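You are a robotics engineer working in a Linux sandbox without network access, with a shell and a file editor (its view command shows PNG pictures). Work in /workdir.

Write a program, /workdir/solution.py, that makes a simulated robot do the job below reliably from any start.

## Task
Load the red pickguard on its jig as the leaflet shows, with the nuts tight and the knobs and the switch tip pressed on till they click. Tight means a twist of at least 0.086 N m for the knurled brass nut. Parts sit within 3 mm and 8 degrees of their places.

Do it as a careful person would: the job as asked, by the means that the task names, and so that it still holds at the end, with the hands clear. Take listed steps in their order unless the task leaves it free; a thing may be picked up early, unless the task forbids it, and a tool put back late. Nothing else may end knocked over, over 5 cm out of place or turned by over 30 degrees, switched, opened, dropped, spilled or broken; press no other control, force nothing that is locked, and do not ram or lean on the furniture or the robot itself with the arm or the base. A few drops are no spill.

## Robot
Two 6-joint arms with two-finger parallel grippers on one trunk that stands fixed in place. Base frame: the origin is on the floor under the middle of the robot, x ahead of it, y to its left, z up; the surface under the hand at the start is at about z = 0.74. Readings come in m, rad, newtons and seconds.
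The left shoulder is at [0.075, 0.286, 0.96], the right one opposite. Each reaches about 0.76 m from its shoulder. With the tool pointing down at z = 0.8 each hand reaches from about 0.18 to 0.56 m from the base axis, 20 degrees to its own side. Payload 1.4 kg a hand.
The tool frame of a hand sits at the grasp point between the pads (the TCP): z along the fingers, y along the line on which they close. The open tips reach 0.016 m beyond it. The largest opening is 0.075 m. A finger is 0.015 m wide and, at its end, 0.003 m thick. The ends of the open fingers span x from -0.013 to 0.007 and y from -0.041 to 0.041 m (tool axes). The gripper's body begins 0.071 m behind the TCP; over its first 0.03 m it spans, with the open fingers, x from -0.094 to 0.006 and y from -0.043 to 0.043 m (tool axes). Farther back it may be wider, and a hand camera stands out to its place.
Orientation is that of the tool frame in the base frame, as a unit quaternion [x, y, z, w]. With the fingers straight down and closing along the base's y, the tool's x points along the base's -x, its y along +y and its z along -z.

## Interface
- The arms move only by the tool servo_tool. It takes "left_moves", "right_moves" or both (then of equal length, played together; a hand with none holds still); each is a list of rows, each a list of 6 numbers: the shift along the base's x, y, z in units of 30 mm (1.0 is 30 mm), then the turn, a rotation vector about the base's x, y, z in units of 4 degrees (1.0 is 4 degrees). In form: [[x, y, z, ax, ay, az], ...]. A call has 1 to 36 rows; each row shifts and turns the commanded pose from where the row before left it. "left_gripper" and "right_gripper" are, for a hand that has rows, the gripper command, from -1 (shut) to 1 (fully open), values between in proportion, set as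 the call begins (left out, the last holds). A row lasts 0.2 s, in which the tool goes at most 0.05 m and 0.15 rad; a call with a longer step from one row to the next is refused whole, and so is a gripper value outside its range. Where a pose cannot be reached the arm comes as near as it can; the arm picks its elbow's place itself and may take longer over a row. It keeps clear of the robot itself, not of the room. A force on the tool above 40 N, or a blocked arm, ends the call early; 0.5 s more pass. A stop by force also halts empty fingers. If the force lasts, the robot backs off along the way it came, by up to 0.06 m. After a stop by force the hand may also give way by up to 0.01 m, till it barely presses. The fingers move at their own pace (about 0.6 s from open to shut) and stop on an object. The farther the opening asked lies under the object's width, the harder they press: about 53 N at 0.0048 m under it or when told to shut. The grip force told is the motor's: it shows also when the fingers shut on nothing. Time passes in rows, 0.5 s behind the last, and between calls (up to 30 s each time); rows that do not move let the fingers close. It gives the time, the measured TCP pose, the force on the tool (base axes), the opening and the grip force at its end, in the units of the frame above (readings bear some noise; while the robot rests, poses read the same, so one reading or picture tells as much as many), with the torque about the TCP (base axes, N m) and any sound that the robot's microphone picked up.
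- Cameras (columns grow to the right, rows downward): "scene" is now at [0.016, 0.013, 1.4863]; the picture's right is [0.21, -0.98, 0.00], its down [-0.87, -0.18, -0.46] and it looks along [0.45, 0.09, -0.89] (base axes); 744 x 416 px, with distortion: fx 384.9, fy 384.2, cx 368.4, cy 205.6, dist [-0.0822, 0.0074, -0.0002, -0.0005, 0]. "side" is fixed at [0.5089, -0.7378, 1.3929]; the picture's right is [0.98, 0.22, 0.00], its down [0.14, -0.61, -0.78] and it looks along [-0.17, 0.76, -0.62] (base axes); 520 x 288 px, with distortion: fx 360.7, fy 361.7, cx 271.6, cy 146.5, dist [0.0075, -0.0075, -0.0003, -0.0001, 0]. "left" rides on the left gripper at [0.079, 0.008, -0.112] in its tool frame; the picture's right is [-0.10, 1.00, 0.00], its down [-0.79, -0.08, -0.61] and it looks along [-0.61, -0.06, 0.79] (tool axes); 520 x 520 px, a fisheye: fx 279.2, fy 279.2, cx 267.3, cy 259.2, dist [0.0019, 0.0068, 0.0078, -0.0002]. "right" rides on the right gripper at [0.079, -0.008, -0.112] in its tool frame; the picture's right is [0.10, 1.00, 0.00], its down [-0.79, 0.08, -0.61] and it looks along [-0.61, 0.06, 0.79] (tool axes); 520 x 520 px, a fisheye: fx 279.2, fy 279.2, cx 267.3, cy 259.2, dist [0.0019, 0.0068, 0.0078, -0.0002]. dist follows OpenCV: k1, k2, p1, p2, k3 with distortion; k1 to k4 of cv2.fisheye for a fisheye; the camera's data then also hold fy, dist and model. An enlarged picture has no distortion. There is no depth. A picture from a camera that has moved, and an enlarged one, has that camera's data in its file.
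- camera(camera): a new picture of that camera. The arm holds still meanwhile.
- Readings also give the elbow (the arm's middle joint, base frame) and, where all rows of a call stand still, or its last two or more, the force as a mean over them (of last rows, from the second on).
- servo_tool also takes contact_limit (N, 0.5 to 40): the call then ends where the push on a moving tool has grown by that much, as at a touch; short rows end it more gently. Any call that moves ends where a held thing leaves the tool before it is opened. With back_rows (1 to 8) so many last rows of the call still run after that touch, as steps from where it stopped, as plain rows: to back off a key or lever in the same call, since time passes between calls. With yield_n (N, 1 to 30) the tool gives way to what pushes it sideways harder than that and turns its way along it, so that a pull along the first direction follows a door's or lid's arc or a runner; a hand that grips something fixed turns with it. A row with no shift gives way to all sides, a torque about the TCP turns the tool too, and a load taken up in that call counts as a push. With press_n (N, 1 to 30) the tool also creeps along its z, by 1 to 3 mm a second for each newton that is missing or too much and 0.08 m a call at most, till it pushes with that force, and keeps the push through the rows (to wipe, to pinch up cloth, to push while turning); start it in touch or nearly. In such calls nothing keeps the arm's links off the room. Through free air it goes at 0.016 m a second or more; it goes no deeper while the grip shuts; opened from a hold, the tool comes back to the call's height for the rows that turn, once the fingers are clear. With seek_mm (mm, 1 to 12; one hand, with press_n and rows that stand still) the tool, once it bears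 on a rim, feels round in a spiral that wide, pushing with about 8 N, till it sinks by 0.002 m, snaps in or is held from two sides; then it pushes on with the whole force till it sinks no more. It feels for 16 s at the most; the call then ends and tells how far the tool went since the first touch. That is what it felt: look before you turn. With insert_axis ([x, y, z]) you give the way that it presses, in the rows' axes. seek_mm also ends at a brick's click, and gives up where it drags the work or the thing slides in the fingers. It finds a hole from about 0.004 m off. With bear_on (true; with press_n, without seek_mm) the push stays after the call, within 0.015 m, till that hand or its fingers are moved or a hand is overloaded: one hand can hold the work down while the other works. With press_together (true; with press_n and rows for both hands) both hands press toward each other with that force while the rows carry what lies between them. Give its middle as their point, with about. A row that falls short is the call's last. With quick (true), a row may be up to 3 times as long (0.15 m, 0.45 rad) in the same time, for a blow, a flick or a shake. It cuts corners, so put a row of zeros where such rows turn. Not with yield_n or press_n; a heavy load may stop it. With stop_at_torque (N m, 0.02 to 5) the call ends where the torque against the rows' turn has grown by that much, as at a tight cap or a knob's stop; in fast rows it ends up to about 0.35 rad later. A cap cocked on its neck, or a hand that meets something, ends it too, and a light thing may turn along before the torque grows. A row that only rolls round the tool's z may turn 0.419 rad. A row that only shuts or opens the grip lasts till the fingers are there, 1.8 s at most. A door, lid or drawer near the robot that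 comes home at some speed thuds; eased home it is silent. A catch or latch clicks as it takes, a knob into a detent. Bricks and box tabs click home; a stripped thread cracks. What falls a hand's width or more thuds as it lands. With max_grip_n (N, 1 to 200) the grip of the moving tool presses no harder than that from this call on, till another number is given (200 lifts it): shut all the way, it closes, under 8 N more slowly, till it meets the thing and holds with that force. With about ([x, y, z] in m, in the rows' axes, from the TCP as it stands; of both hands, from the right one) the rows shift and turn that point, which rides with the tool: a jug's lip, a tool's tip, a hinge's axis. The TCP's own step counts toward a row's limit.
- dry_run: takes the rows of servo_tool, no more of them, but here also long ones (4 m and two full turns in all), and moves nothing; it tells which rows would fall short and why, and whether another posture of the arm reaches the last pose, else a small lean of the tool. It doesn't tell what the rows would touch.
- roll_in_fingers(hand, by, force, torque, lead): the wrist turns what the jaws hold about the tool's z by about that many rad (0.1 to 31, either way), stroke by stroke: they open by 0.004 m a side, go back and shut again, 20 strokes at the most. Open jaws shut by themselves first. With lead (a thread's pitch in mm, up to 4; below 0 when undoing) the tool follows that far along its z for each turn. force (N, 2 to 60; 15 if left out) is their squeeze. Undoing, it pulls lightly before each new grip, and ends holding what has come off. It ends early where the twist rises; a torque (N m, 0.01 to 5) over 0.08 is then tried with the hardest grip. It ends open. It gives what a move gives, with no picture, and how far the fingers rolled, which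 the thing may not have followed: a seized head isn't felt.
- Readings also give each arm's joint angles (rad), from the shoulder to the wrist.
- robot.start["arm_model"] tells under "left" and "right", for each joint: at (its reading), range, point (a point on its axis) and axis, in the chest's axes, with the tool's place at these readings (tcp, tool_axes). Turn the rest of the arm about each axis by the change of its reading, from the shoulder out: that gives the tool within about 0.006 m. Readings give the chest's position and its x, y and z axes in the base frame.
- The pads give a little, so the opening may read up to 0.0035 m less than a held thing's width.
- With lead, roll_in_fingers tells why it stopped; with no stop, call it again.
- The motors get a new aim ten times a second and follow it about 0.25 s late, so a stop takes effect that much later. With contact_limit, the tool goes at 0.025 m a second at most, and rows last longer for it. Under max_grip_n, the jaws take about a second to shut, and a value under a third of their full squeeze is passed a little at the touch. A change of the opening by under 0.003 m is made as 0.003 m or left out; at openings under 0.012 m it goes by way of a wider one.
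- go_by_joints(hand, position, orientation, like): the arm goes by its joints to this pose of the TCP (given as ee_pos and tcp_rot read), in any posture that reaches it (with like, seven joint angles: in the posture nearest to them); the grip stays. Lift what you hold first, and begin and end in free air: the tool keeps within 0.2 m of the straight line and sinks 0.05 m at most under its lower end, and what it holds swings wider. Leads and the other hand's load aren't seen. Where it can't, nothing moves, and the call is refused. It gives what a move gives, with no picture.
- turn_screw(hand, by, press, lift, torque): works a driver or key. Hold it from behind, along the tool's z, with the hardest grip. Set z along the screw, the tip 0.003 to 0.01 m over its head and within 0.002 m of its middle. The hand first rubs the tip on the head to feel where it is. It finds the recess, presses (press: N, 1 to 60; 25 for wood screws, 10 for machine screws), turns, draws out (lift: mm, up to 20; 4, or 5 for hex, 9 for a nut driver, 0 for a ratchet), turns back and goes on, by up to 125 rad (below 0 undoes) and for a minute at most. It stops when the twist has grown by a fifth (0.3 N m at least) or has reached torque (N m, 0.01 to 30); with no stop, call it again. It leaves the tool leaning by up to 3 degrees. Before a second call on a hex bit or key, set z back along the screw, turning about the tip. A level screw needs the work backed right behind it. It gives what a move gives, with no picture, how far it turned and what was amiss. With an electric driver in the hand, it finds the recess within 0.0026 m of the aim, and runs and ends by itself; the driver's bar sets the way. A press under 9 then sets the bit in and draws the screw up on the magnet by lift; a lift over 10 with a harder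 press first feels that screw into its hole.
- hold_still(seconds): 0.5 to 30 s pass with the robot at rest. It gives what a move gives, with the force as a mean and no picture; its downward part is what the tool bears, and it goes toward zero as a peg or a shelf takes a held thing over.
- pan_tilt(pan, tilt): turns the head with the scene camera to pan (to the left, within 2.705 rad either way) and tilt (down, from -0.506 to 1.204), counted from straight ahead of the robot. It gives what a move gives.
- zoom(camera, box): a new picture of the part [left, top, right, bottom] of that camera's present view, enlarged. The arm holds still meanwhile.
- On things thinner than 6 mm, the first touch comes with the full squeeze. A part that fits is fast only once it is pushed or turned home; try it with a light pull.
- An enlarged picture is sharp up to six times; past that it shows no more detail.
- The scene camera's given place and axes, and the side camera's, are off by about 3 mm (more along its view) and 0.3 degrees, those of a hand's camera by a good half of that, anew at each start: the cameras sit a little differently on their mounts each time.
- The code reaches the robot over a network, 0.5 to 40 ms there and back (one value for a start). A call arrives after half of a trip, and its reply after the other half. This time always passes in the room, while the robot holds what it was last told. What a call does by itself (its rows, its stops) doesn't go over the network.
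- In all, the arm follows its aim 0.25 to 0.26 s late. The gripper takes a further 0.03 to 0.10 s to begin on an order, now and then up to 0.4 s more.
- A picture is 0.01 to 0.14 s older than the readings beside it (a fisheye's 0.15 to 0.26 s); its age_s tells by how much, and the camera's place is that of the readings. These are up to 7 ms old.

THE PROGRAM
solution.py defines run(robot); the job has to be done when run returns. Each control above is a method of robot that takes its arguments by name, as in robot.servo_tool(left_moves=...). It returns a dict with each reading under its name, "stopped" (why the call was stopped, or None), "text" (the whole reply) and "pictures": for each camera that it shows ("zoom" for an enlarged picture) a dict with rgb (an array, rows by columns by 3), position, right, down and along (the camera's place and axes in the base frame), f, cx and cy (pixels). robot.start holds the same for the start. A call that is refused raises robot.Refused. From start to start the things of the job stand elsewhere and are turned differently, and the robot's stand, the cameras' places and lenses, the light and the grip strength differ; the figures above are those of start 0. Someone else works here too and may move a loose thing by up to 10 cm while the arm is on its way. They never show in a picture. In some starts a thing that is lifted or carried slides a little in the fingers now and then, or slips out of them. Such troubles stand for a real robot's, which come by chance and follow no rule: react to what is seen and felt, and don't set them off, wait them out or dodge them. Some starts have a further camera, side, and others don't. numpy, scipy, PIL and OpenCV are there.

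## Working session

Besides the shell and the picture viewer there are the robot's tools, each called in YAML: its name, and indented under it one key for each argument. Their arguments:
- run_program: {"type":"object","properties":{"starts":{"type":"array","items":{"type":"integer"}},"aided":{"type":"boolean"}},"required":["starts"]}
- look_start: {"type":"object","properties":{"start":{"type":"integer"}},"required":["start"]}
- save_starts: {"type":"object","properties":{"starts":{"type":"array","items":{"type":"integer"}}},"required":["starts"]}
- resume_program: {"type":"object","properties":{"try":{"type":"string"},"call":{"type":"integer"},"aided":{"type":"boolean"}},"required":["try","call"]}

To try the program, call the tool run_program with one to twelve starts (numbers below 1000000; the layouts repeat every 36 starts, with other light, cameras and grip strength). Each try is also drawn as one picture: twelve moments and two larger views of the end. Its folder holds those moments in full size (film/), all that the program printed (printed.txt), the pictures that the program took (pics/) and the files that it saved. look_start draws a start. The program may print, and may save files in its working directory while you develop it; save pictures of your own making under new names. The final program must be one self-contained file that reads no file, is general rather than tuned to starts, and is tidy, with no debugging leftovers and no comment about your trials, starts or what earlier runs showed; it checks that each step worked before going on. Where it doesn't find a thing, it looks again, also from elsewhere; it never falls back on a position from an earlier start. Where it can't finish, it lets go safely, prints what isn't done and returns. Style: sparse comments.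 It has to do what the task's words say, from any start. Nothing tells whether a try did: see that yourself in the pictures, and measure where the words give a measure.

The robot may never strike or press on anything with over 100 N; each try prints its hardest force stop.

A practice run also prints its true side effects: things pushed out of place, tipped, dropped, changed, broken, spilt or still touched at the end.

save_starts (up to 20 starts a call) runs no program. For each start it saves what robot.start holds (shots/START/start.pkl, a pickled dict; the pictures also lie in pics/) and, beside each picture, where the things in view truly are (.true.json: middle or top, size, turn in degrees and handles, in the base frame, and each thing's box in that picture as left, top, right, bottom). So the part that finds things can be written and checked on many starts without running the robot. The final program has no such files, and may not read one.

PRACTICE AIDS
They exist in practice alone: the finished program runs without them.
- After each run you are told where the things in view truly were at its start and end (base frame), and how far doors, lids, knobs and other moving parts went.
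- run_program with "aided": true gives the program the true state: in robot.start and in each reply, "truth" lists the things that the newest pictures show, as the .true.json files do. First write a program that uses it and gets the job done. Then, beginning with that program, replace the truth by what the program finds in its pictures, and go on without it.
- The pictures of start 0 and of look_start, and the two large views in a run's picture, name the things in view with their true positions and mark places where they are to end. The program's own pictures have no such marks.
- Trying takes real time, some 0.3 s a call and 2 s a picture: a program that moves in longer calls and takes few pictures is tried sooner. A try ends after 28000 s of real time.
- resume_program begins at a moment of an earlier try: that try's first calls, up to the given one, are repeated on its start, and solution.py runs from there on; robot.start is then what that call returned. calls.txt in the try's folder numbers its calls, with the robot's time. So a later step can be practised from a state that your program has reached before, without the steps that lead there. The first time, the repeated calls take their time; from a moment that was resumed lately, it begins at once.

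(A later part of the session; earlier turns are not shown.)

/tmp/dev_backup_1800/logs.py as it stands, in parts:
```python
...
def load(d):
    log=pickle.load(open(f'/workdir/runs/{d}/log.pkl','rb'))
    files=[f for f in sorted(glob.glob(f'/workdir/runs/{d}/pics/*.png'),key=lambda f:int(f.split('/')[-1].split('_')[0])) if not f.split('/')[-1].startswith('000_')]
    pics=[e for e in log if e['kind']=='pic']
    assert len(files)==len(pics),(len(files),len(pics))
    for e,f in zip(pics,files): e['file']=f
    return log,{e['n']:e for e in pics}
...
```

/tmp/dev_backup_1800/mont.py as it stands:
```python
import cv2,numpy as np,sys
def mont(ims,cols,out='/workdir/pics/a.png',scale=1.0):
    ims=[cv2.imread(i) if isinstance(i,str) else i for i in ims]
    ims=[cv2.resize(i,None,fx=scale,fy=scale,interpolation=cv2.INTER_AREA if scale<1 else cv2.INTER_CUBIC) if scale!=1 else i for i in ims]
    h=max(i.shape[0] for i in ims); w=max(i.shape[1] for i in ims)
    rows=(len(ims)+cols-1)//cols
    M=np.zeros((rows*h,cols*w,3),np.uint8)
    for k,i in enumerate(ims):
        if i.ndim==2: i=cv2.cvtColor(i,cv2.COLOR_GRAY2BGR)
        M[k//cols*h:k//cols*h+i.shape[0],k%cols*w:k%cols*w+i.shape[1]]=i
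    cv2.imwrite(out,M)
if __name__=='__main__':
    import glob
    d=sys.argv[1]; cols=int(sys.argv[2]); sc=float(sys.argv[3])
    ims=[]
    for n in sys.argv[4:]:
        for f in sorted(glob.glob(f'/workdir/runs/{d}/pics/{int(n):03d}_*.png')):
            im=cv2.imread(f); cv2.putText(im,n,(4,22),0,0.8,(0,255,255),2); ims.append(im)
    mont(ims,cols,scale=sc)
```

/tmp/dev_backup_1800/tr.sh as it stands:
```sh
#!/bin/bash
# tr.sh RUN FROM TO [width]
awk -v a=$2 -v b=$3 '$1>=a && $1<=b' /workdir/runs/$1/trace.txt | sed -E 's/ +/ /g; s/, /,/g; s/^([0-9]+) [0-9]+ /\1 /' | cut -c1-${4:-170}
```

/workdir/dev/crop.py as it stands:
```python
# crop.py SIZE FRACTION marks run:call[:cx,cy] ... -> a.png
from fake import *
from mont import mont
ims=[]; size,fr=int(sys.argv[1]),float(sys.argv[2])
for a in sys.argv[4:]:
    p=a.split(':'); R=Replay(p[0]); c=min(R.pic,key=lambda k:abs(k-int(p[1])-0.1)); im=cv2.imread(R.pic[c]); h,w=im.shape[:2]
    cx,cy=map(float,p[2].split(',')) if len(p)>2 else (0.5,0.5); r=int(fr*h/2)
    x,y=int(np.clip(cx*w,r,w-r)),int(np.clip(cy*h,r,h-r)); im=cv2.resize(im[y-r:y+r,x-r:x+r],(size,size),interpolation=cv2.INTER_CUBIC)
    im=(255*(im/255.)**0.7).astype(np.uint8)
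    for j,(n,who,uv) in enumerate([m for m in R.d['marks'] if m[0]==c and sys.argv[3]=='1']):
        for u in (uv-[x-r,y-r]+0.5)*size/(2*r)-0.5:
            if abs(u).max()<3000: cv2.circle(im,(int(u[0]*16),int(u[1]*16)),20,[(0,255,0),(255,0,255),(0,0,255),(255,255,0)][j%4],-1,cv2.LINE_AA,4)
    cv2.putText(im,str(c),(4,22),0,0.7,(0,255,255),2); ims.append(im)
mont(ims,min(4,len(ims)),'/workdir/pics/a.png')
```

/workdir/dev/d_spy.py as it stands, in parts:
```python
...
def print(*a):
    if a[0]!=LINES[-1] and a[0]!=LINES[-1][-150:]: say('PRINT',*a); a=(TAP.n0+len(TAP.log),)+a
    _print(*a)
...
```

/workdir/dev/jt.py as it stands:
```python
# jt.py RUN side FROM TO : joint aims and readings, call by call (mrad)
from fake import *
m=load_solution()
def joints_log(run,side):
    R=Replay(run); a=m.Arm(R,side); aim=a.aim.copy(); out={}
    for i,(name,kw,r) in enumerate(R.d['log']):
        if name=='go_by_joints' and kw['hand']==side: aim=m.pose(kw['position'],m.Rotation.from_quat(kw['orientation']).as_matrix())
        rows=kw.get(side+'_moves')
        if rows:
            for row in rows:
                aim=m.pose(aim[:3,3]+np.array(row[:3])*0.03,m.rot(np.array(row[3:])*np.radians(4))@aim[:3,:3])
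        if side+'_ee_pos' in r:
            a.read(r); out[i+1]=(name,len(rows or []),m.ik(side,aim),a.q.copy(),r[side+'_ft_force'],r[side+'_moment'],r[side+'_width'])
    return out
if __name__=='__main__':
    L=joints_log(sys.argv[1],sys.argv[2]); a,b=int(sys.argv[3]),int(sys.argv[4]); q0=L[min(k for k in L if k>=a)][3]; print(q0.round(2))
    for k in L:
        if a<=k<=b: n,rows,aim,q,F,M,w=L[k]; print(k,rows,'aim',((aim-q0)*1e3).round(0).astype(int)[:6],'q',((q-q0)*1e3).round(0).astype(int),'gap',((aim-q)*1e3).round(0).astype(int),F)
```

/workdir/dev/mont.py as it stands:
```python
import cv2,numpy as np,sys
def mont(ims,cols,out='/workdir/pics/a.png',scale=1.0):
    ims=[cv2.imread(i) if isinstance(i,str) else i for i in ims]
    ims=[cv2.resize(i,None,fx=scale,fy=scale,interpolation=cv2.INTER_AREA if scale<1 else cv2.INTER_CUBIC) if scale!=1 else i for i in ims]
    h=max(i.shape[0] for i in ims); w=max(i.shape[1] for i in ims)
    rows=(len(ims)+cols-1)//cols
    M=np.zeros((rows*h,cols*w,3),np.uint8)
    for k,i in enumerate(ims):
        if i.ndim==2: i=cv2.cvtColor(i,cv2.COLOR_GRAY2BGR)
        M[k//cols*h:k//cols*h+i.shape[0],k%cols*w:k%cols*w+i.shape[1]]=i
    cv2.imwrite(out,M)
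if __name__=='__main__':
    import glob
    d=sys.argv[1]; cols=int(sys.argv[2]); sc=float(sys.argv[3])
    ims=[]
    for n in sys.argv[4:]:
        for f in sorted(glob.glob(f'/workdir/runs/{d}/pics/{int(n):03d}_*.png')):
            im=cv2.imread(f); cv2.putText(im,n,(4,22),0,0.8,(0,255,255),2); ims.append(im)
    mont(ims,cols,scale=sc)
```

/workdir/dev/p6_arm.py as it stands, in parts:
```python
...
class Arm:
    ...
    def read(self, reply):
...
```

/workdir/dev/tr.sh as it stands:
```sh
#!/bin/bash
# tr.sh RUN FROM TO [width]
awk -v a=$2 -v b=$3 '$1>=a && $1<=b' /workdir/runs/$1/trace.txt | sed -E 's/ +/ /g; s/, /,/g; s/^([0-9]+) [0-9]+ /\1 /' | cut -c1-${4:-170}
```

run_program:
  starts: [73,80,110,88]

```text
start 73: the program ran to its end; ended at 515 s after 355 calls; force stops 0; side effects: none; picture: runs/040_start73/film.png
truly, at the start (base frame, m): red pickguard middle [0.422, 0.382, 0.763], turned -90.0 degrees; bare single coil middle [0.55, -0.064, 0.749], turned -104.0 degrees; cream coil cover middle [0.369, -0.038, 0.749], turned -79.0 degrees; new potentiometer middle [0.487, -0.099, 0.758], turned 79.0 degrees; bare single coil middle [0.633, -0.134, 0.749], turned -113.0 degrees; cream coil cover middle [0.531, -0.196, 0.749], turned -96.0 degrees; new potentiometer middle [0.226, 0.188, 0.758], turned 21.0 degrees; bare single coil middle [0.414, -0.043, 0.749], turned -86.0 degrees; cream coil cover middle [0.335, -0.175, 0.749], turned 104.0 degrees; new potentiometer middle [0.244, 0.058, 0.758], turned -98.0 degrees; green blade switch middle [0.236, 0.428, 0.763], turned 55.0 degrees; knurled brass nut middle [0.281, -0.168, 0.756], turned 115.0 degrees; chrome dome knob middle [0.28, -0.229, 0.749], turned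 -93.0 degrees; knurled brass nut middle [0.449, -0.142, 0.742], turned -27.0 degrees; chrome dome knob middle [0.235, -0.225, 0.749], turned 170.0 degrees; knurled brass nut middle [0.237, -0.003, 0.742], turned -96.0 degrees
truly, at the end (base frame, m): red pickguard middle [0.426, 0.383, 0.763], turned -91.0 degrees; bare single coil middle [0.55, -0.064, 0.749], turned -104.0 degrees; cream coil cover middle [0.369, -0.038, 0.749], turned -79.0 degrees; new potentiometer middle [0.487, -0.099, 0.758], turned 79.0 degrees; bare single coil middle [0.633, -0.134, 0.749], turned -113.0 degrees; cream coil cover middle [0.531, -0.196, 0.749], turned -96.0 degrees; new potentiometer middle [0.226, 0.188, 0.758], turned 21.0 degrees; bare single coil middle [0.414, -0.043, 0.749], turned -86.0 degrees; cream coil cover middle [0.335, -0.175, 0.749], turned 104.0 degrees; new potentiometer middle [0.244, 0.058, 0.758], turned -98.0 degrees; green blade switch middle [0.236, 0.428, 0.763], turned 55.0 degrees; knurled brass nut middle [0.281, -0.168, 0.756], turned 115.0 degrees; chrome dome knob middle [0.28, -0.229, 0.749], turned -93.0 degrees; knurled brass nut middle [0.449, -0.142, 0.742], turned -27.0 degrees; chrome dome knob middle [0.235, -0.225, 0.749], turned 170.0 degrees; knurled brass nut middle [0.237, -0.003, 0.742], turned -96.0 degrees
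355 515 real 649 cpu 148

start 80: the program ran to its end; ended at 543 s after 417 calls; force stops 0; side effects: none; picture: runs/040_start80/film.png
truly, at the start (base frame, m): red pickguard middle [0.467, 0.322, 0.763], turned -89.0 degrees; bare single coil middle [0.605, -0.148, 0.749], turned -93.0 degrees; cream coil cover middle [0.558, -0.275, 0.749], turned -141.0 degrees; new potentiometer middle [0.493, -0.122, 0.758], turned -141.0 degrees; bare single coil middle [0.708, -0.219, 0.749], turned 47.0 degrees; cream coil cover middle [0.277, -0.005, 0.749], turned 86.0 degrees; new potentiometer middle [0.276, 0.073, 0.758], turned -158.0 degrees; bare single coil middle [0.395, -0.083, 0.749], turned -79.0 degrees; cream coil cover middle [0.557, -0.18, 0.749], turned -88.0 degrees; new potentiometer middle [0.412, -0.281, 0.758], turned -168.0 degrees; green blade switch middle [0.29, 0.344, 0.763], turned 85.0 degrees; knurled brass nut middle [0.273, 0.231, 0.742], turned 107.0 degrees; chrome dome knob middle [0.292, -0.289, 0.749], turned 123.0 degrees; knurled brass nut middle [0.44, -0.177, 0.742], turned -41.0 degrees; chrome dome knob middle [0.399, -0.159, 0.749], turned 70.0 degrees; knurled brass nut middle [0.366, -0.209, 0.742], turned 148.0 degrees
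truly, at the end (base frame, m): red pickguard middle [0.473, 0.323, 0.763], turned -90.0 degrees; bare single coil middle [0.605, -0.148, 0.749], turned -93.0 degrees; cream coil cover middle [0.558, -0.275, 0.749], turned -141.0 degrees; new potentiometer middle [0.493, -0.122, 0.758], turned -141.0 degrees; bare single coil middle [0.708, -0.219, 0.749], turned 47.0 degrees; cream coil cover middle [0.277, -0.005, 0.749], turned 86.0 degrees; new potentiometer middle [0.276, 0.073, 0.758], turned -158.0 degrees; bare single coil middle [0.395, -0.083, 0.749], turned -79.0 degrees; cream coil cover middle [0.557, -0.18, 0.749], turned -88.0 degrees; new potentiometer middle [0.412, -0.281, 0.758], turned -168.0 degrees; green blade switch middle [0.29, 0.344, 0.763], turned 85.0 degrees; knurled brass nut middle [0.273, 0.231, 0.742], turned 107.0 degrees; chrome dome knob middle [0.292, -0.289, 0.749], turned 123.0 degrees; knurled brass nut middle [0.44, -0.177, 0.742], turned -41.0 degrees; chrome dome knob middle [0.399, -0.159, 0.749], turned 70.0 degrees; knurled brass nut middle [0.366, -0.209, 0.742], turned 148.0 degrees
417 543 real 652 cpu 131

start 110: the program ran to its end; ended at 522 s after 411 calls; force stops 0; side effects: none; picture: runs/040_start110/film.png
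truly, at the start (base frame, m): red pickguard middle [0.461, 0.425, 0.763], turned -85.0 degrees; bare single coil middle [0.565, 0.009, 0.749], turned -112.0 degrees; cream coil cover middle [0.74, -0.095, 0.749], turned 71.0 degrees; new potentiometer middle [0.275, 0.084, 0.758], turned -39.0 degrees; bare single coil middle [0.545, -0.103, 0.749], turned 164.0 degrees; cream coil cover middle [0.395, -0.191, 0.749], turned 0.0 degrees; new potentiometer middle [0.66, -0.087, 0.758], turned -77.0 degrees; bare single coil middle [0.482, -0.004, 0.749], turned -87.0 degrees; cream coil cover middle [0.534, -0.186, 0.749], turned 167.0 degrees; new potentiometer middle [0.362, -0.04, 0.758], turned 126.0 degrees; green blade switch middle [0.316, 0.485, 0.763], turned -85.0 degrees; knurled brass nut middle [0.425, 0.028, 0.742], turned -96.0 degrees; chrome dome knob middle [0.451, -0.078, 0.749], turned -75.0 degrees; knurled brass nut middle [0.288, 0.189, 0.742], turned 142.0 degrees; chrome dome knob middle [0.352, -0.098, 0.749], turned 168.0 degrees; knurled brass nut middle [0.381, 0.005, 0.742], turned -125.0 degrees
truly, at the end (base frame, m): red pickguard middle [0.467, 0.425, 0.763], turned -86.0 degrees; bare single coil middle [0.565, 0.009, 0.749], turned -112.0 degrees; cream coil cover middle [0.74, -0.095, 0.749], turned 71.0 degrees; new potentiometer middle [0.275, 0.084, 0.758], turned -39.0 degrees; bare single coil middle [0.545, -0.103, 0.749], turned 164.0 degrees; cream coil cover middle [0.395, -0.191, 0.749], turned 0.0 degrees; new potentiometer middle [0.66, -0.087, 0.758], turned -77.0 degrees; bare single coil middle [0.482, -0.004, 0.749], turned -87.0 degrees; cream coil cover middle [0.534, -0.186, 0.749], turned 167.0 degrees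; new potentiometer middle [0.362, -0.04, 0.758], turned 126.0 degrees; green blade switch middle [0.316, 0.485, 0.763], turned -85.0 degrees; knurled brass nut middle [0.425, 0.028, 0.742], turned -96.0 degrees; chrome dome knob middle [0.451, -0.078, 0.749], turned -75.0 degrees; knurled brass nut middle [0.288, 0.189, 0.742], turned 142.0 degrees; chrome dome knob middle [0.352, -0.098, 0.749], turned 168.0 degrees; knurled brass nut middle [0.381, 0.005, 0.742], turned -125.0 degrees
411 522 real 617 cpu 137

start 88: the program ran to its end; ended at 531 s after 423 calls; force stops 0; side effects: none; picture: runs/040_start88/film.png
truly, at the start (base frame, m): red pickguard middle [0.475, 0.349, 0.763], turned -91.0 degrees; bare single coil middle [0.591, -0.095, 0.749], turned -107.0 degrees; cream coil cover middle [0.632, -0.235, 0.749], turned -138.0 degrees; new potentiometer middle [0.292, 0.013, 0.758], turned -93.0 degrees; bare single coil middle [0.429, -0.101, 0.749], turned -27.0 degrees; cream coil cover middle [0.525, -0.127, 0.749], turned 126.0 degrees; new potentiometer middle [0.282, 0.103, 0.758], turned 143.0 degrees; bare single coil middle [0.455, -0.036, 0.749], turned 179.0 degrees; cream coil cover middle [0.527, -0.287, 0.749], turned -94.0 degrees; new potentiometer middle [0.697, -0.156, 0.758], turned 74.0 degrees; green blade switch middle [0.303, 0.204, 0.763], turned 119.0 degrees; knurled brass nut middle [0.348, -0.243, 0.742], turned -51.0 degrees; chrome dome knob middle [0.53, -0.209, 0.749], turned -16.0 degrees; knurled brass nut middle [0.366, -0.198, 0.742], turned 160.0 degrees; chrome dome knob middle [0.715, -0.222, 0.749], turned 64.0 degrees; knurled brass nut middle [0.401, -0.184, 0.742], turned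 -23.0 degrees
truly, at the end (base frame, m): red pickguard middle [0.47, 0.343, 0.763], turned -97.0 degrees; bare single coil middle [0.591, -0.095, 0.749], turned -107.0 degrees; cream coil cover middle [0.632, -0.235, 0.749], turned -138.0 degrees; new potentiometer middle [0.292, 0.013, 0.758], turned -93.0 degrees; bare single coil middle [0.429, -0.101, 0.749], turned -27.0 degrees; cream coil cover middle [0.525, -0.127, 0.749], turned 126.0 degrees; new potentiometer middle [0.282, 0.103, 0.758], turned 143.0 degrees; bare single coil middle [0.455, -0.036, 0.749], turned 179.0 degrees; cream coil cover middle [0.527, -0.287, 0.749], turned -94.0 degrees; new potentiometer middle [0.697, -0.156, 0.758], turned 74.0 degrees; green blade switch middle [0.303, 0.204, 0.763], turned 119.0 degrees; knurled brass nut middle [0.348, -0.243, 0.742], turned -51.0 degrees; chrome dome knob middle [0.53, -0.209, 0.749], turned -16.0 degrees; knurled brass nut middle [0.366, -0.198, 0.742], turned 160.0 degrees; chrome dome knob middle [0.715, -0.222, 0.749], turned 64.0 degrees; knurled brass nut middle [0.401, -0.184, 0.742], turned -23.0 degrees
423 531 real 613 cpu 125
```

```bash
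cd /workdir/runs; for i in 1 2 3 4 5 6 7 8 9 10; do for s in 73 80 110 88; do grep " RES " 040_start$s/trace.txt | sed -n ${i}p | sed -E "s/ +/ /g; s/, /,/g; s/^[0-9]+ [0-9]+ RES/$s:/" | cut -c1-150; done; done
```

```text
73: 87 -3 -78 0 w 24.8 0.57 [0.2,0.1,-0.3] [-2.3,5.4,-0.5] | 0.72 [0.3,0.2,-0.5] [-2.6,6.3,-0.3]
80: 87 -3 -78 0 w 24.9 0.59 [-0.3,0.1,0.2] [-2.0,5.2,-0.5] | 0.64 [-0.6,-0.4,-0.9] [-3.8,13.1,0.7]
110: 87 -3 -78 0 w 25.0 0.52 [-0.4,-0.2,-1.6] [-1.8,-3.9,-0.7] | 0.60 [-0.2,-0.8,-1.6] [-4.2,8.2,-0.1]
88: 87 -3 -78 0 w 24.7 0.58 [0.7,-0.1,0.7] [-0.8,2.7,-0.5] | 0.59 [0.7,-0.1,0.6] [-1.4,4.9,0.0]
73: 90 -3 -76.5 0 w 24.5 0.71 [-0.4,-0.0,2.1] [2.0,-1.4,-2.5] | 0.80 [0.2,-0.1,-0.5] [-0.0,0.8,-2.8]
80: 90 -3 -76.5 0 w 24.4 0.62 [-0.6,0.3,-0.6] [-0.6,5.8,-1.9] | 0.70 [-1.1,0.3,-1.2] [-1.3,10.3,-1.5]
110: 90 -3 -76.5 0 w 24.5 0.59 [-0.3,-0.2,-1.0] [-1.2,3.6,-3.1] | 0.70 [-0.4,-0.3,-1.2] [-1.7,5.7,-2.8]
88: 90 -3 -76.5 0 w 24.4 0.60 [0.9,-0.1,-0.5] [-0.1,0.2,-2.2] | 0.78 [1.3,0.4,-0.3] [0.1,0.7,-2.2]
73: 88 -3 -75 22 w 24.0 0.65 [-1.7,0.4,-0.4] [0.0,-0.2,0.5] | 0.63 [-2.2,0.7,-0.1] [0.1,0.3,0.7]
80: 88 -3 -75 22 w 23.9 0.63 [-0.9,0.7,-0.2] [0.0,-0.2,0.5] | 0.63 [-1.2,0.7,-0.2] [-0.0,0.1,0.6]
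110: 88 -3 -75 22 w 24.0 0.59 [-0.8,0.1,-0.6] [0.1,-0.3,0.3] | 0.56 [-0.9,0.3,-0.5] [0.0,-0.1,0.3]
88: 88 -3 -75 22 w 24.2 0.50 [-0.6,-0.1,-0.6] [1.5,0.2,0.9] | 0.62 [-1.1,0.6,-0.3] [0.2,0.3,0.8]
73: 88 -7 -76.5 22 w 24.8 0.63 [-0.4,-0.0,0.0] [-1.6,1.0,-2.1] | 0.64 [-0.5,0.0,-0.1] [-1.9,2.1,-1.5]
80: 88 -7 -76.5 22 failed the fingers don't get round the pickguard
110: 88 -7 -76.5 22 failed the fingers don't get round the pickguard
88: 88 -7 -76.5 22 failed the fingers don't get round the pickguard
73: 88 -7 -75 32 failed the fingers don't get round the pickguard
80: 88 -7 -75 32 w 24.1 0.56 [-1.4,0.8,-1.9] [-1.9,-1.1,-1.5] | 0.56 [-1.6,1.2,-1.9] [-1.8,-0.6,-1.1]
110: 88 -7 -75 32 failed the fingers don't get round the pickguard
88: 88 -7 -75 32 failed the fingers don't get round the pickguard
73: 88 -7 -78 0 w 24.7 0.65 [-0.7,1.0,0.3] [0.1,3.5,-1.5] | 0.77 [-0.9,0.2,-0.5] [-1.7,4.5,-1.5]
80: 88 -7 -78 0 w 24.6 0.58 [-1.4,0.3,-0.9] [-2.0,6.5,-1.2] | 0.66 [-2.1,0.5,-2.2] [-3.1,11.1,-0.5]
110: 88 -7 -78 0 failed the fingers don't get round the pickguard
88: 88 -7 -78 0 w 24.7 0.57 [-0.0,0.2,-0.8] [-1.7,3.3,-1.8] | 0.73 [0.0,0.3,-0.5] [-1.8,3.8,-1.5]
73: 268 -7 -74.5 0 infeasible
80: 268 -7 -74.5 0 infeasible
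110: 268 -7 -74.5 0 infeasible
88: 268 -7 -74.5 0 infeasible
73: 268 -7 -74.5 -12 infeasible
80: 268 -7 -74.5 -12 infeasible
110: 268 -7 -74.5 -12 infeasible
88: 268 -7 -74.5 -12 infeasible
73: 88 -7 -76 12 w 24.8 0.72 [-0.6,-0.2,-0.9] [-0.9,-0.1,-3.2] | 0.68 [-0.8,-0.1,-1.0] [-3.5,6.2,-1.4]
80: 88 -7 -76 12 failed the fingers don't get round the pickguard
110: 88 -7 -76 12 failed the fingers don't get round the pickguard
88: 88 -7 -76 12 failed the fingers don't get round the pickguard
73: 88 -5 -75 42 w 24.1 0.52 [-0.0,0.3,0.1] [0.2,-0.9,-0.1] | 0.50 [-0.1,0.3,0.0] [-0.1,-0.1,0.1]
80: 88 -5 -75 42 w 24.1 0.51 [-0.8,0.2,-0.4] [-0.2,-0.7,-0.2] | 0.45 [-1.2,0.2,-0.5] [-0.5,-1.1,-0.3]
110: 88 -5 -75 42 w 24.0 0.46 [-0.2,0.2,-0.0] [-0.3,-0.6,-0.3] | 0.43 [-0.5,0.1,-0.1] [-0.4,-1.4,-0.4]
88: 88 -5 -75 42 w 24.2 0.51 [-0.4,-0.0,-0.4] [-2.1,15.1,-1.3] | 0.46 [-0.9,-0.0,-0.7] [-4.0,15.3,-2.8]
```

```bash
cd /workdir/dev; ./tr.sh 039_start81 222 252 170 | grep -v "fit match" | head -40; echo; ./tr.sh 039_start81 818 834 150; echo; ./tr.sh 039_start81 888 915 150 | grep -v "fit resume"
```

```text
224 settle (8) err 0.6 at [1.3,1.2,4.5] [0.5,-0.9,-0.1]
227 feel True 0.8,0.8,3.3 0.1,0.3,-0.2 -0.9,-0.6,-2.8 [-0.1,-0.0,-0.1]
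228 descend (1) f 1.5 above 0.4 z -5.6 F [-1.1,-0.6,2.4] 
229 fit fit_mounted sup 0.68 n 274 [0.1,-0.3,-0.6] [-0.0,0.0,-0.0]
229 see_held sup 0.75 n 99 [-0.1,0.0,0.2] [0.0,0.3,0.0]
229 sight (1) part-point [-1.0,-0.5,-15.4] -0.4
231 grip (1) 75.0
232 move (1) [-0.4,0.2,3.8] [0.1,-0.3,0.1]
233 fit fit_mounted sup 0.71 n 301 [0.3,0.4,0.8] [0.1,-0.1,-0.0]
233 sight (1) 
233 fit check_seated sup 0.79 n 112 [-0.4,-0.3,-0.2] [0.0,0.4,0.1]
233 fit refit sup 0.78 n 112 [-0.6,-0.3,-0.0] [0.0,-0.0,0.0]
233 check_seated (1) SEATED cover [-0.6,-0.3,-0.0] [0.0,-0.0,0.0]
233 STEP 5 cover
233 PICK cover right [600.8,-392.0,740.0] w 70.4 lean 42 final
237 FAILED Failed('the right arm was stopped')
237 PRINT Trouble: the right arm was stopped
240 grip (1) 75.0
241 ! servo_tool stopped in row 7 (right hand): the arm was blocked (hand on something outside); the commanded pose is now the measured one
241 PRINT Trouble: the right arm was stopped
244 grip (1) 75.0
245 PRINT Trouble: the right arm was stopped
248 grip (1) 75.0
249 PRINT Trouble: the right arm was stopped
250 ! go_by_joints stopped (right hand): the arm was blocked (hand on something outside); the commanded pose is now the measured one
252 grip (1) 75.0

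818 grip (1) 26.7
819 move (1) [2.0,0.3,2.2] [0.1,-0.1,0.0]
820 settle (1) err 0.7 at [0.3,-0.7,-0.3] [-0.0,0.3,-0.0]
821 move (1) [-0.4,-0.5,0.3] [-0.1,0.1,0.0]
824 settle (2) err 0.4 at [0.2,-0.4,-0.6] [-0.2,0.1,0.1]
826 fit fit_mounted sup 0.70 n 43 [-0.1,-0.0,0.2] [0.0,0.0,-0.0]
826 sight (2) 
826 fit tighten sup 0.30 n 67 [-0.0,-0.1,-0.4] [0.0,-0.0,0.0]
826 fit tighten sup 0.71 n 67 [-0.1,0.0,-0.7] [-0.1,-0.2,-0.0]
826 fit tighten sup 0.37 n 50 [0.0,-0.0,-0.6] [0.0,0.0,-0.0]
828 settle (2) err 0.3 at [-0.3,0.0,0.3] [-0.1,0.2,0.1]
830 grip (1) 4.4
830 FAILED Failed('the fingers did not close on the nut')
830 PRINT Trouble: the fingers did not close on the nut
833 grip (1) 15.5
834 move (1) [0.9,1.2,1.8] [0.1,-0.1,0.0]
834 STEP 12 nut

888 settle (1) err 0.9 at [0.4,0.8,0.3] [0.1,-0.2,0.0]
889 move (1) [-0.3,0.1,-0.9] [-0.1,0.1,0.1]
891 settle (1) err 0.4 at [-0.2,0.3,0.3] [-0.1,0.2,0.1]
893 fit fit_mounted sup 0.73 n 42 [-0.2,-1.2,-0.2] [0.0,0.0,-0.0]
893 sight (2) 
893 fit tighten sup 0.30 n 67 [-0.1,-0.0,0.6] [0.0,-0.0,-0.0]
893 fit tighten sup 0.73 n 67 [-0.0,-0.0,-1.0] [-0.0,-0.1,-0.0]
893 fit tighten sup 0.49 n 65 [-0.0,0.1,0.6] [0.0,-0.0,-0.0]
896 settle (3) err 0.3 at [-0.3,0.2,0.6] [-0.6,0.2,0.2]
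898 grip (1) 4.4
898 FAILED Failed('the fingers did not close on the nut')
898 PRINT Trouble: the fingers did not close on the nut
901 grip (1) 15.8
902 move (1) [0.0,0.5,0.0] [0.0,-0.1,0.0]
902 STEP 12 nut
905 fit fit_mounted sup 0.61 n 134 [1.2,0.3,-0.4] [0.1,-0.0,-0.2]
905 sight (1) 
905 resume (3) RESUMED
905 PICK nut right [481.9,-53.7,786.5] w 15.0 lean -0 final
908 fit match sup 0.28 n 65 [-0.2,-0.6,0.0] [-0.0,-0.0,-0.1]
908 fit match sup 0.61 n 65 [-0.3,0.4,-0.8] [-0.0,-0.0,0.1]
909 move (1) [0.0,-0.4,0.2] [-0.0,0.2,-0.2]
909 settle (0) err 0.5 at [0.0,-0.4,0.2] [-0.0,0.2,-0.2]
910 move (1) [0.8,0.3,1.2] [0.1,0.1,-0.1]
911 settle (1) err 0.4 at [-0.1,-0.4,0.1] [-0.2,0.5,-0.1]
913 grip (1) 5.3
914 grip (1) 5.3
914 FAILED Failed('the fingers did not close on the nut')
914 PRINT Trouble: the fingers did not close on the nut
```

```bash
cd /workdir/dev; python - <<'E'
import pickle,numpy as np
d=pickle.load(open('/workdir/runs/039_start81/log.pkl','rb')); log=d['log']
for i in range(234,256):
    e=log[i-1]; r=e[2]
    if 'right_ee_pos' in r: print(i,e[0],len(e[1].get('right_moves',[])),r['right_ee_pos'],r['right_width'],r['right_ft_force'],np.round(r['right_joint angles'],2).tolist(),(r['stopped'] or '')[:40],[k[:60] for k in r if 'reach' in k])
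E
python crop.py 400 1.0 0 039_start81:236 039_start81:826 039_start81:893 039_start81:908
```

```text
234 go_by_joints 0 [0.5955, 0.0318, 0.8372] 0.075 [-1.1, 0.4, 0.8] [0.63, 1.11, 0.0, 0.85, 0.48, 1.99, 0.47]  []
235 servo_tool 20 [0.6015, -0.3858, 0.8023] 0.075 [-3.1, 0.2, 0.0] [-0.0, 1.27, 0.0, 0.59, 1.18, 2.34, 1.49]  []
237 servo_tool 3 [0.6162, -0.3858, 0.7966] 0.075 [-2.3, 0.1, 1.0] [-0.01, 1.33, 0.0, 0.48, 1.18, 2.33, 1.49]  []
238 go_by_joints 0 [0.6132, -0.3856, 0.7899] 0.075 [-2.3, -0.1, 0.1] [-0.0, 1.35, 0.0, 0.48, 1.19, 2.33, 1.49]  []
239 servo_tool 1 [0.6124, -0.3852, 0.7845] 0.075 [2.6, -0.3, -0.8] [-0.0, 1.35, 0.0, 0.49, 1.18, 2.33, 1.49]  []
240 servo_tool 1 [0.6152, -0.385, 0.7973] 0.075 [-2.5, -0.3, 1.4] [-0.0, 1.33, 0.0, 0.48, 1.19, 2.33, 1.49]  []
241 servo_tool 7 [0.5948, -0.3855, 0.7844] 0.075 [1.0, 0.6, -1.4] [0.0, 1.37, 0.0, 0.47, 1.27, 2.36, 1.49] stopped in row 7 (right hand): the arm w []
242 go_by_joints 0 [0.5941, -0.3853, 0.7811] 0.075 [2.3, 0.1, 2.1] [0.0, 1.37, 0.0, 0.49, 1.26, 2.36, 1.49]  []
243 servo_tool 1 [0.5946, -0.3856, 0.7836] 0.075 [-1.7, 0.2, 0.1] [0.0, 1.35, 0.0, 0.5, 1.25, 2.36, 1.49]  []
244 servo_tool 1 [0.5951, -0.3854, 0.7843] 0.075 [-1.4, 0.5, -0.9] [0.0, 1.35, 0.0, 0.5, 1.25, 2.36, 1.49]  []
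245 servo_tool 7 [0.5882, -0.3856, 0.7835] 0.075 [-21.6, -1.2, 0.8] [0.0, 1.33, 0.0, 0.55, 1.25, 2.36, 1.49]  []
246 go_by_joints 0 [0.5849, -0.3854, 0.7755] 0.075 [3.0, -0.4, 0.4] [0.0, 1.36, 0.0, 0.53, 1.26, 2.36, 1.49]  []
247 servo_tool 1 [0.5927, -0.3855, 0.7844] 0.075 [1.2, 0.0, 0.1] [0.0, 1.36, 0.0, 0.49, 1.27, 2.36, 1.49]  []
248 servo_tool 1 [0.5908, -0.3858, 0.7825] 0.075 [1.6, 0.5, 2.9] [0.0, 1.36, 0.0, 0.5, 1.27, 2.37, 1.49]  []
249 servo_tool 7 [0.5985, -0.3859, 0.7955] 0.075 [-21.4, -1.1, 3.7] [0.01, 1.32, 0.0, 0.52, 1.24, 2.38, 1.5]  []
250 go_by_joints 0 [0.5932, -0.3865, 0.7778] 0.075 [3.1, 0.0, -0.6] [0.01, 1.36, 0.0, 0.53, 1.23, 2.4, 1.5] stopped (right hand): the arm was blocke []
251 servo_tool 1 [0.5877, -0.3865, 0.7622] 0.075 [2.5, 0.2, -0.5] [0.01, 1.39, 0.0, 0.52, 1.23, 2.4, 1.5]  []
252 servo_tool 1 [0.596, -0.3882, 0.7781] 0.075 [3.1, 0.2, 3.3] [0.01, 1.37, 0.0, 0.52, 1.22, 2.41, 1.5]  []
253 servo_tool 7 [0.5904, -0.3898, 0.7975] 0.075 [1.5, 0.6, -0.2] [0.01, 1.34, 0.0, 0.49, 1.3, 2.42, 1.5]  []
254 servo_tool 33 [-0.0337, -0.5659, 0.9879] 0.075 [-0.4, -1.2, 0.2] [-1.9, 0.21, 0.0, 1.57, 1.37, 1.58, -0.02]  []
```

View /workdir/pics/a.png

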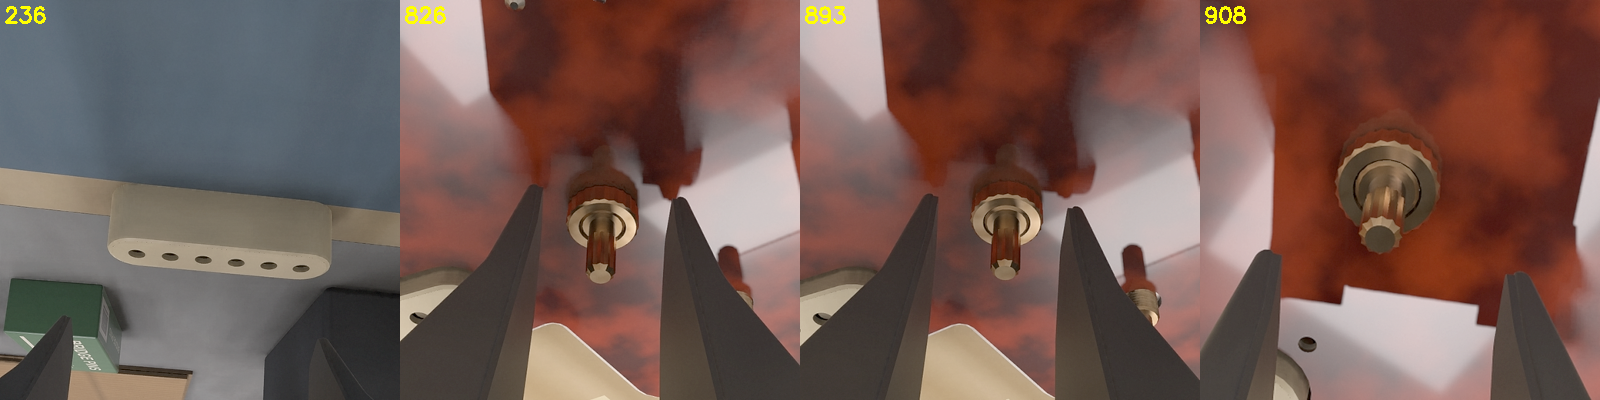

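```bash
cd /workdir/dev; python jt.py 039_start81 right 235 253 | cut -c1-170; grep -n "JOINT_LOW\b.*=\|JOINT_HIGH.*=\|def joint_margin" -A2 p0_kin.py | head -20
```

```text
[-0.   1.3  0.6  1.2 -0.8 -1.5]
235 20 aim [-4 15  0 -7 -9 -3] q [0 0 0 0 0 0] gap [-4 15  0 -7 -9 -3] [-3.1, 0.2, 0.0]
237 3 aim [ -5  90 -93   6   8  17] q [  -2   66 -108   -4    7    8] gap [-3 24 14 10  1  9] [-2.3, 0.1, 1.0]
238 0 aim [  -2   63 -110   -4    8    8] q [  -1   83 -117    7    6    7] gap [ -1 -20   7 -12   1   1] [-2.3, -0.1, 0.1]
239 1 aim [  -1   80 -120    7    7    7] q [   0   86 -101   -8    5    7] gap [ -1  -6 -19  15   2   0] [2.6, -0.3, -0.8]
240 1 aim [  -1   80 -120    7    7    7] q [   0   64 -108    3    5    6] gap [ -1  15 -12   4   1   1] [-2.5, -0.3, 1.4]
241 7 aim [   0  136 -343  176    7    7] q [   8  101 -125   87  -28    2] gap [  -8   35 -218   89   35    6] [1.0, 0.6, -1.4]
242 0 aim [   8   97 -127   86  -27    2] q [   9   98 -107   73  -28    3] gap [  0  -1 -21  13   1  -1] [2.3, 0.1, 2.1]
243 1 aim [   9   95 -109   73  -28    3] q [  8  85 -91  64 -28   3] gap [  1  10 -19   8   0   0] [-1.7, 0.2, 0.1]
244 1 aim [   9   95 -109   73  -28    3] q [  9  85 -93  65 -28   3] gap [  0  10 -17   8   0   0] [-1.4, 0.5, -0.9]
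245 7 aim [   6  107 -227  186  -27    3] q [  8  64 -47  64 -27   2] gap [  -2   43 -180  122    0    1] [-21.6, -1.2, 0.8]
246 0 aim [  8  61 -50  64 -26   2] q [  8  89 -67  80 -26   2] gap [  0 -28  17 -16   0   0] [3.0, -0.4, 0.4]
247 1 aim [  8  87 -70  80 -26   2] q [   8   90 -104   83  -27    3] gap [ 0 -3 34 -3  1  0] [1.2, 0.0, 0.1]
248 1 aim [  8  87 -70  80 -26   2] q [  8  89 -93  81 -30   2] gap [ 0 -2 22 -1  4  0] [1.6, 0.5, 2.9]
249 7 aim [   6  109 -224  202  -28    3] q [ 13  56 -72  52 -47  -3] gap [  -7   53 -152  150   19    6] [-21.4, -1.1, 3.7]
250 0 aim [ 13  55 -76  53 -46  -3] q [ 16  91 -66  44 -64  -3] gap [ -4 -36 -10   9  18   0] [3.1, 0.0, -0.6]
251 1 aim [ 16  89 -70  45 -64  -3] q [ 17 125 -73  47 -64  -2] gap [  0 -36   3  -3   0  -1] [2.5, 0.2, -0.5]
252 1 aim [ 16  89 -70  45 -64  -3] q [ 17  99 -78  38 -79  -3] gap [  0 -10   9   7  15   0] [3.1, 0.2, 3.3]
253 7 aim [  14  104 -179  144  -77   -2] q [  16   76 -106  111  -85   -2] gap [ -2  29 -73  33   8   0] [1.5, 0.6, -0.2]
78:JOINT_LOW = np.array([-2.55, -1.535, 0.035, -1.535, -1.535, -2.059])
79:JOINT_HIGH = np.array([2.55, 2.059, 3.054, 1.535, 1.535, 2.059])
80-UPPER, FORE, FORE_BEND = 0.264, np.hypot(0.245, 0.06), np.arctan2(0.06, 0.245)
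81-WRIST_DROP, WRIST_IN_TOOL = 0.074, np.array([-0.044, 0.0, -0.1663])
--
121:def joint_margin(q):
122-    """Distance to the nearest joint stop or to the stretched elbow; -1 where out of reach."""
123-    m = np.minimum(q - JOINT_LOW, JOINT_HIGH - q).min(-1)
```

```bash
cd /workdir/dev; sed -n 121,126p p0_kin.py; cat > t71.py <<'E'
import pickle,glob,re,numpy as np
rows=[]
for d in sorted(glob.glob('/workdir/runs/03[689]_start*')):
    log=pickle.load(open(d+'/log.pkl','rb'))['log']; L=open(d+'/trace.txt').read().split('\n'); cur=None
    for l in L:
        w=l.split()
        if len(w)<3: continue
        if w[2]=='PICK': cur=(int(w[0]),'left' if ' left ' in l else 'right',' '.join(w[3:]))
        elif cur and (w[2]=='see_held' or w[2]=='FAILED'):
            q=[r[cur[1]+'_joint angles'][3] for n,k,r in log[cur[0]+1:int(w[0])] if cur[1]+'_ee_pos' in r]
            if q: rows.append((min(q),w[2]=='FAILED',int(w[0])-cur[0],d[-13:],cur[0],cur[2][:60],l[-45:] if w[2]=='FAILED' else ''))
            cur=None
for lo,hi in ((0,0.5),(0.5,0.6),(0.6,0.7),(0.7,0.8),(0.8,1.0),(1.0,4)):
    r=[x for x in rows if lo<=x[0]<hi]; print(lo,hi,len(r),sum(x[1] for x in r),np.mean([x[2] for x in r]).round(1))
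for x in sorted(rows):
    if x[1] and x[0]<0.8: print(x)
E
python t71.py
```

```text
def joint_margin(q):
    """Distance to the nearest joint stop or to the stretched elbow; -1 where out of reach."""
    m = np.minimum(q - JOINT_LOW, JOINT_HIGH - q).min(-1)
    return np.nan_to_num(np.minimum(m, 0.5 * (q[..., 2] - FORE_BEND - 0.2)), nan=-1.0)


0 0.5 7 6 101.9
0.5 0.6 0 0 nan
0.6 0.7 4 2 148.0
0.7 0.8 4 2 146.0
0.8 1.0 59 29 74.3
1.0 4 247 60 26.9
(0.372, True, 212, 's/038_start46', 680, 'nut right [237.7, -200.4, 740.0] w 15.0 lean -0 final', "ailed('the fingers did not close on the nut')")
(0.38, True, 195, 's/036_start37', 647, 'nut right [282.0, -164.9, 754.0] w 15.0 lean -0 final', "ailed('the fingers did not close on the nut')")
(0.428, True, 105, 's/036_start51', 573, 'nut right [319.0, -235.6, 740.0] w 15.0 lean 22 final', "ailed('the fingers did not close on the nut')")
(0.452, True, 155, 's/038_start87', 583, 'nut right [314.6, -235.9, 740.0] w 15.0 lean 22 final', "ailed('the fingers did not close on the nut')")
(0.485, True, 4, 's/039_start81', 233, 'cover right [600.8, -392.0, 740.0] w 70.4 lean 42 final', "12 FAILED Failed('the right arm was stopped')")
(0.487, True, 19, 's/038_start45', 228, 'cover right [612.8, -395.4, 740.0] w 70.4 lean 42 final', "51 FAILED Failed('the right arm was stopped')")
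(0.625, True, 283, 's/036_start38', 1137, 'cover right [499.1, -160.4, 742.0] w 18.4 lean 42 final', "ailed('the cover does not go into its place')")
(0.648, True, 278, 's/036_start38', 837, 'cover right [498.6, -160.5, 741.9] w 18.4 lean 42 final', "ailed('the cover does not go into its place')")
(0.768, True, 270, 's/036_start38', 1718, 'cover right [499.7, -160.1, 742.1] w 18.4 lean 42 final', "ailed('the cover does not go into its place')")
(0.778, True, 253, 's/036_start38', 280, 'cover right [568.7, -103.8, 741.7] w 18.4 lean 42 final', "ailed('the cover does not go into its place')")
numpy/_core/fromnumeric.py:3860: RuntimeWarning: Mean of empty slice.
  return _methods._mean(a, axis=axis, dtype=dtype,
numpy/_core/_methods.py:144: RuntimeWarning: invalid value encountered in scalar divide
  ret = ret.dtype.type(ret / rcount)
```

```bash
cd /workdir/dev; sed -i "s/(w\[2\]=='see_held' or w\[2\]=='FAILED')/('see_held' in w or w[2]=='FAILED')/" t71.py; python t71.py 2>/dev/null | cut -c1-170; ./tr.sh 039_start81 254 300 160 | grep -E "PICK|FAIL|SLID|STEP"; for s in 86 85 119 88 80; do echo == $s; grep -E "FAILED" -B3 ../runs/039_start$s/trace.txt | grep -v "fit match\|^--" | sed -E 's/ +/ /g; s/, /,/g; s/^([0-9]+) [0-9]+ /\1 /' | cut -c1-130; done
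```

```text
0 0.5 3 2 15.3
0.5 0.6 0 0 nan
0.6 0.7 6 0 13.3
0.7 0.8 9 0 20.4
0.8 1.0 94 6 12.0
1.0 4 534 38 11.4
(0.485, True, 4, 's/039_start81', 233, 'cover right [600.8, -392.0, 740.0] w 70.4 lean 42 final', "12 FAILED Failed('the right arm was stopped')")
(0.487, True, 19, 's/038_start45', 228, 'cover right [612.8, -395.4, 740.0] w 70.4 lean 42 final', "51 FAILED Failed('the right arm was stopped')")
262 STEP 5 cover
266 PICK cover right [604.1,-394.0,738.6] w 70.4 lean -22 via [452.2,-363.3]
269 PICK cover right [616.7,-395.0,742.8] w 26.0 lean 42 via [532.2,-253.3]
295 PICK cover right [538.2,-259.3,739.6] w 18.4 lean 42 final
== 86
83 grip (1) 13.4
84 grip (1) 12.5
85 ! servo_tool stopped in row 6 (left hand): the held thing left the tool; the commanded pose is now the measured one
85 FAILED Failed('the left arm was stopped')
527 settle (0) err 0.4 at [0.4,0.1,0.3] [-0.3,-0.3,0.2]
529 grip (1) 0.0
530 grip (1) 0.0
530 FAILED Failed('the fingers did not close on the nut')
547 inspect (3) nut [222.5,42.3,739.7] -0
547 PICK nut left [222.5,42.3,739.7] w 15.0 lean 50 final
549 ! servo_tool left hand out of reach,approached as far as the arm can: row 35 (row 35: the arm would meet the robot's body; sho
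549 FAILED Failed('the left arm was stopped on its way')
564 inspect (4) nut [249.1,12.5,739.5] -0
564 PICK nut right [249.1,12.5,739.5] w 15.0 lean -0 final
566 ! servo_tool right hand out of reach,approached as far as the arm can: row 20 (row 20: the arm would meet the robot's body; sh
566 FAILED Failed('the right arm was stopped on its way')
777 settle (2) err 1.0 at [-0.7,0.7,0.1] [0.0,0.1,0.0]
779 grip (1) 0.0
780 grip (1) 0.0
780 FAILED Failed('the fingers did not close on the nut')
== 85
545 move (1) [-0.4,-1.6,-2.9] [-0.3,0.2,-0.0]
546 settle (1) err 0.4 at [0.3,-0.3,-1.4] [0.0,0.0,-0.0]
547 ! servo_tool right hand out of reach,approached as far as the arm can: row 5 (row 5: the arm would meet the robot's body; shor
547 FAILED Failed('the right arm was stopped')
1436 PICK knob right [405.1,-281.8,740.0] w 19.0 lean -0 final
1439 FAILED Failed('the knob is not where it was')
== 119
611 feel False 1.2,-0.3,6.5 1.2,-0.2,6.3 1.3,-0.4,6.0 1.0,-0.8,5.8 1.7,-0.9,5.8 2.1,-1.1,5.8 [-0.7,0.9,0.5]
612 swing (1) True -0.91 twist 0.06 w 14.8 [1.8,-0.0,-0.7] [-0.0,-0.9,0.1]
614 grip (1) 25.8
615 FAILED Failed('the left arm was stopped')
== 88
233 PICK cover right [523.2,-289.6,740.0] w 18.4 lean -0 via [379.5,-118.2]
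238 FAILED Failed('the cover is not where it was')
546 move (1) [-0.9,-0.0,-1.2] [0.0,0.1,-0.0]
547 see_held sup 0.46 n 176 [-0.0,-0.3,1.4] [-1.3,2.9,-0.6]
549 ! servo_tool stopped in row 11 (left hand): the arm was blocked; the commanded pose is now the measured one
549 FAILED Failed('the left arm was stopped on its way')
== 80
199 grip (1) 13.4
200 ! servo_tool stopped in row 1 (right hand): the held thing left the tool; the commanded pose is now the measured one
200 grip (1) 0.0
200 FAILED Failed('the fingers did not close on the coil')
```

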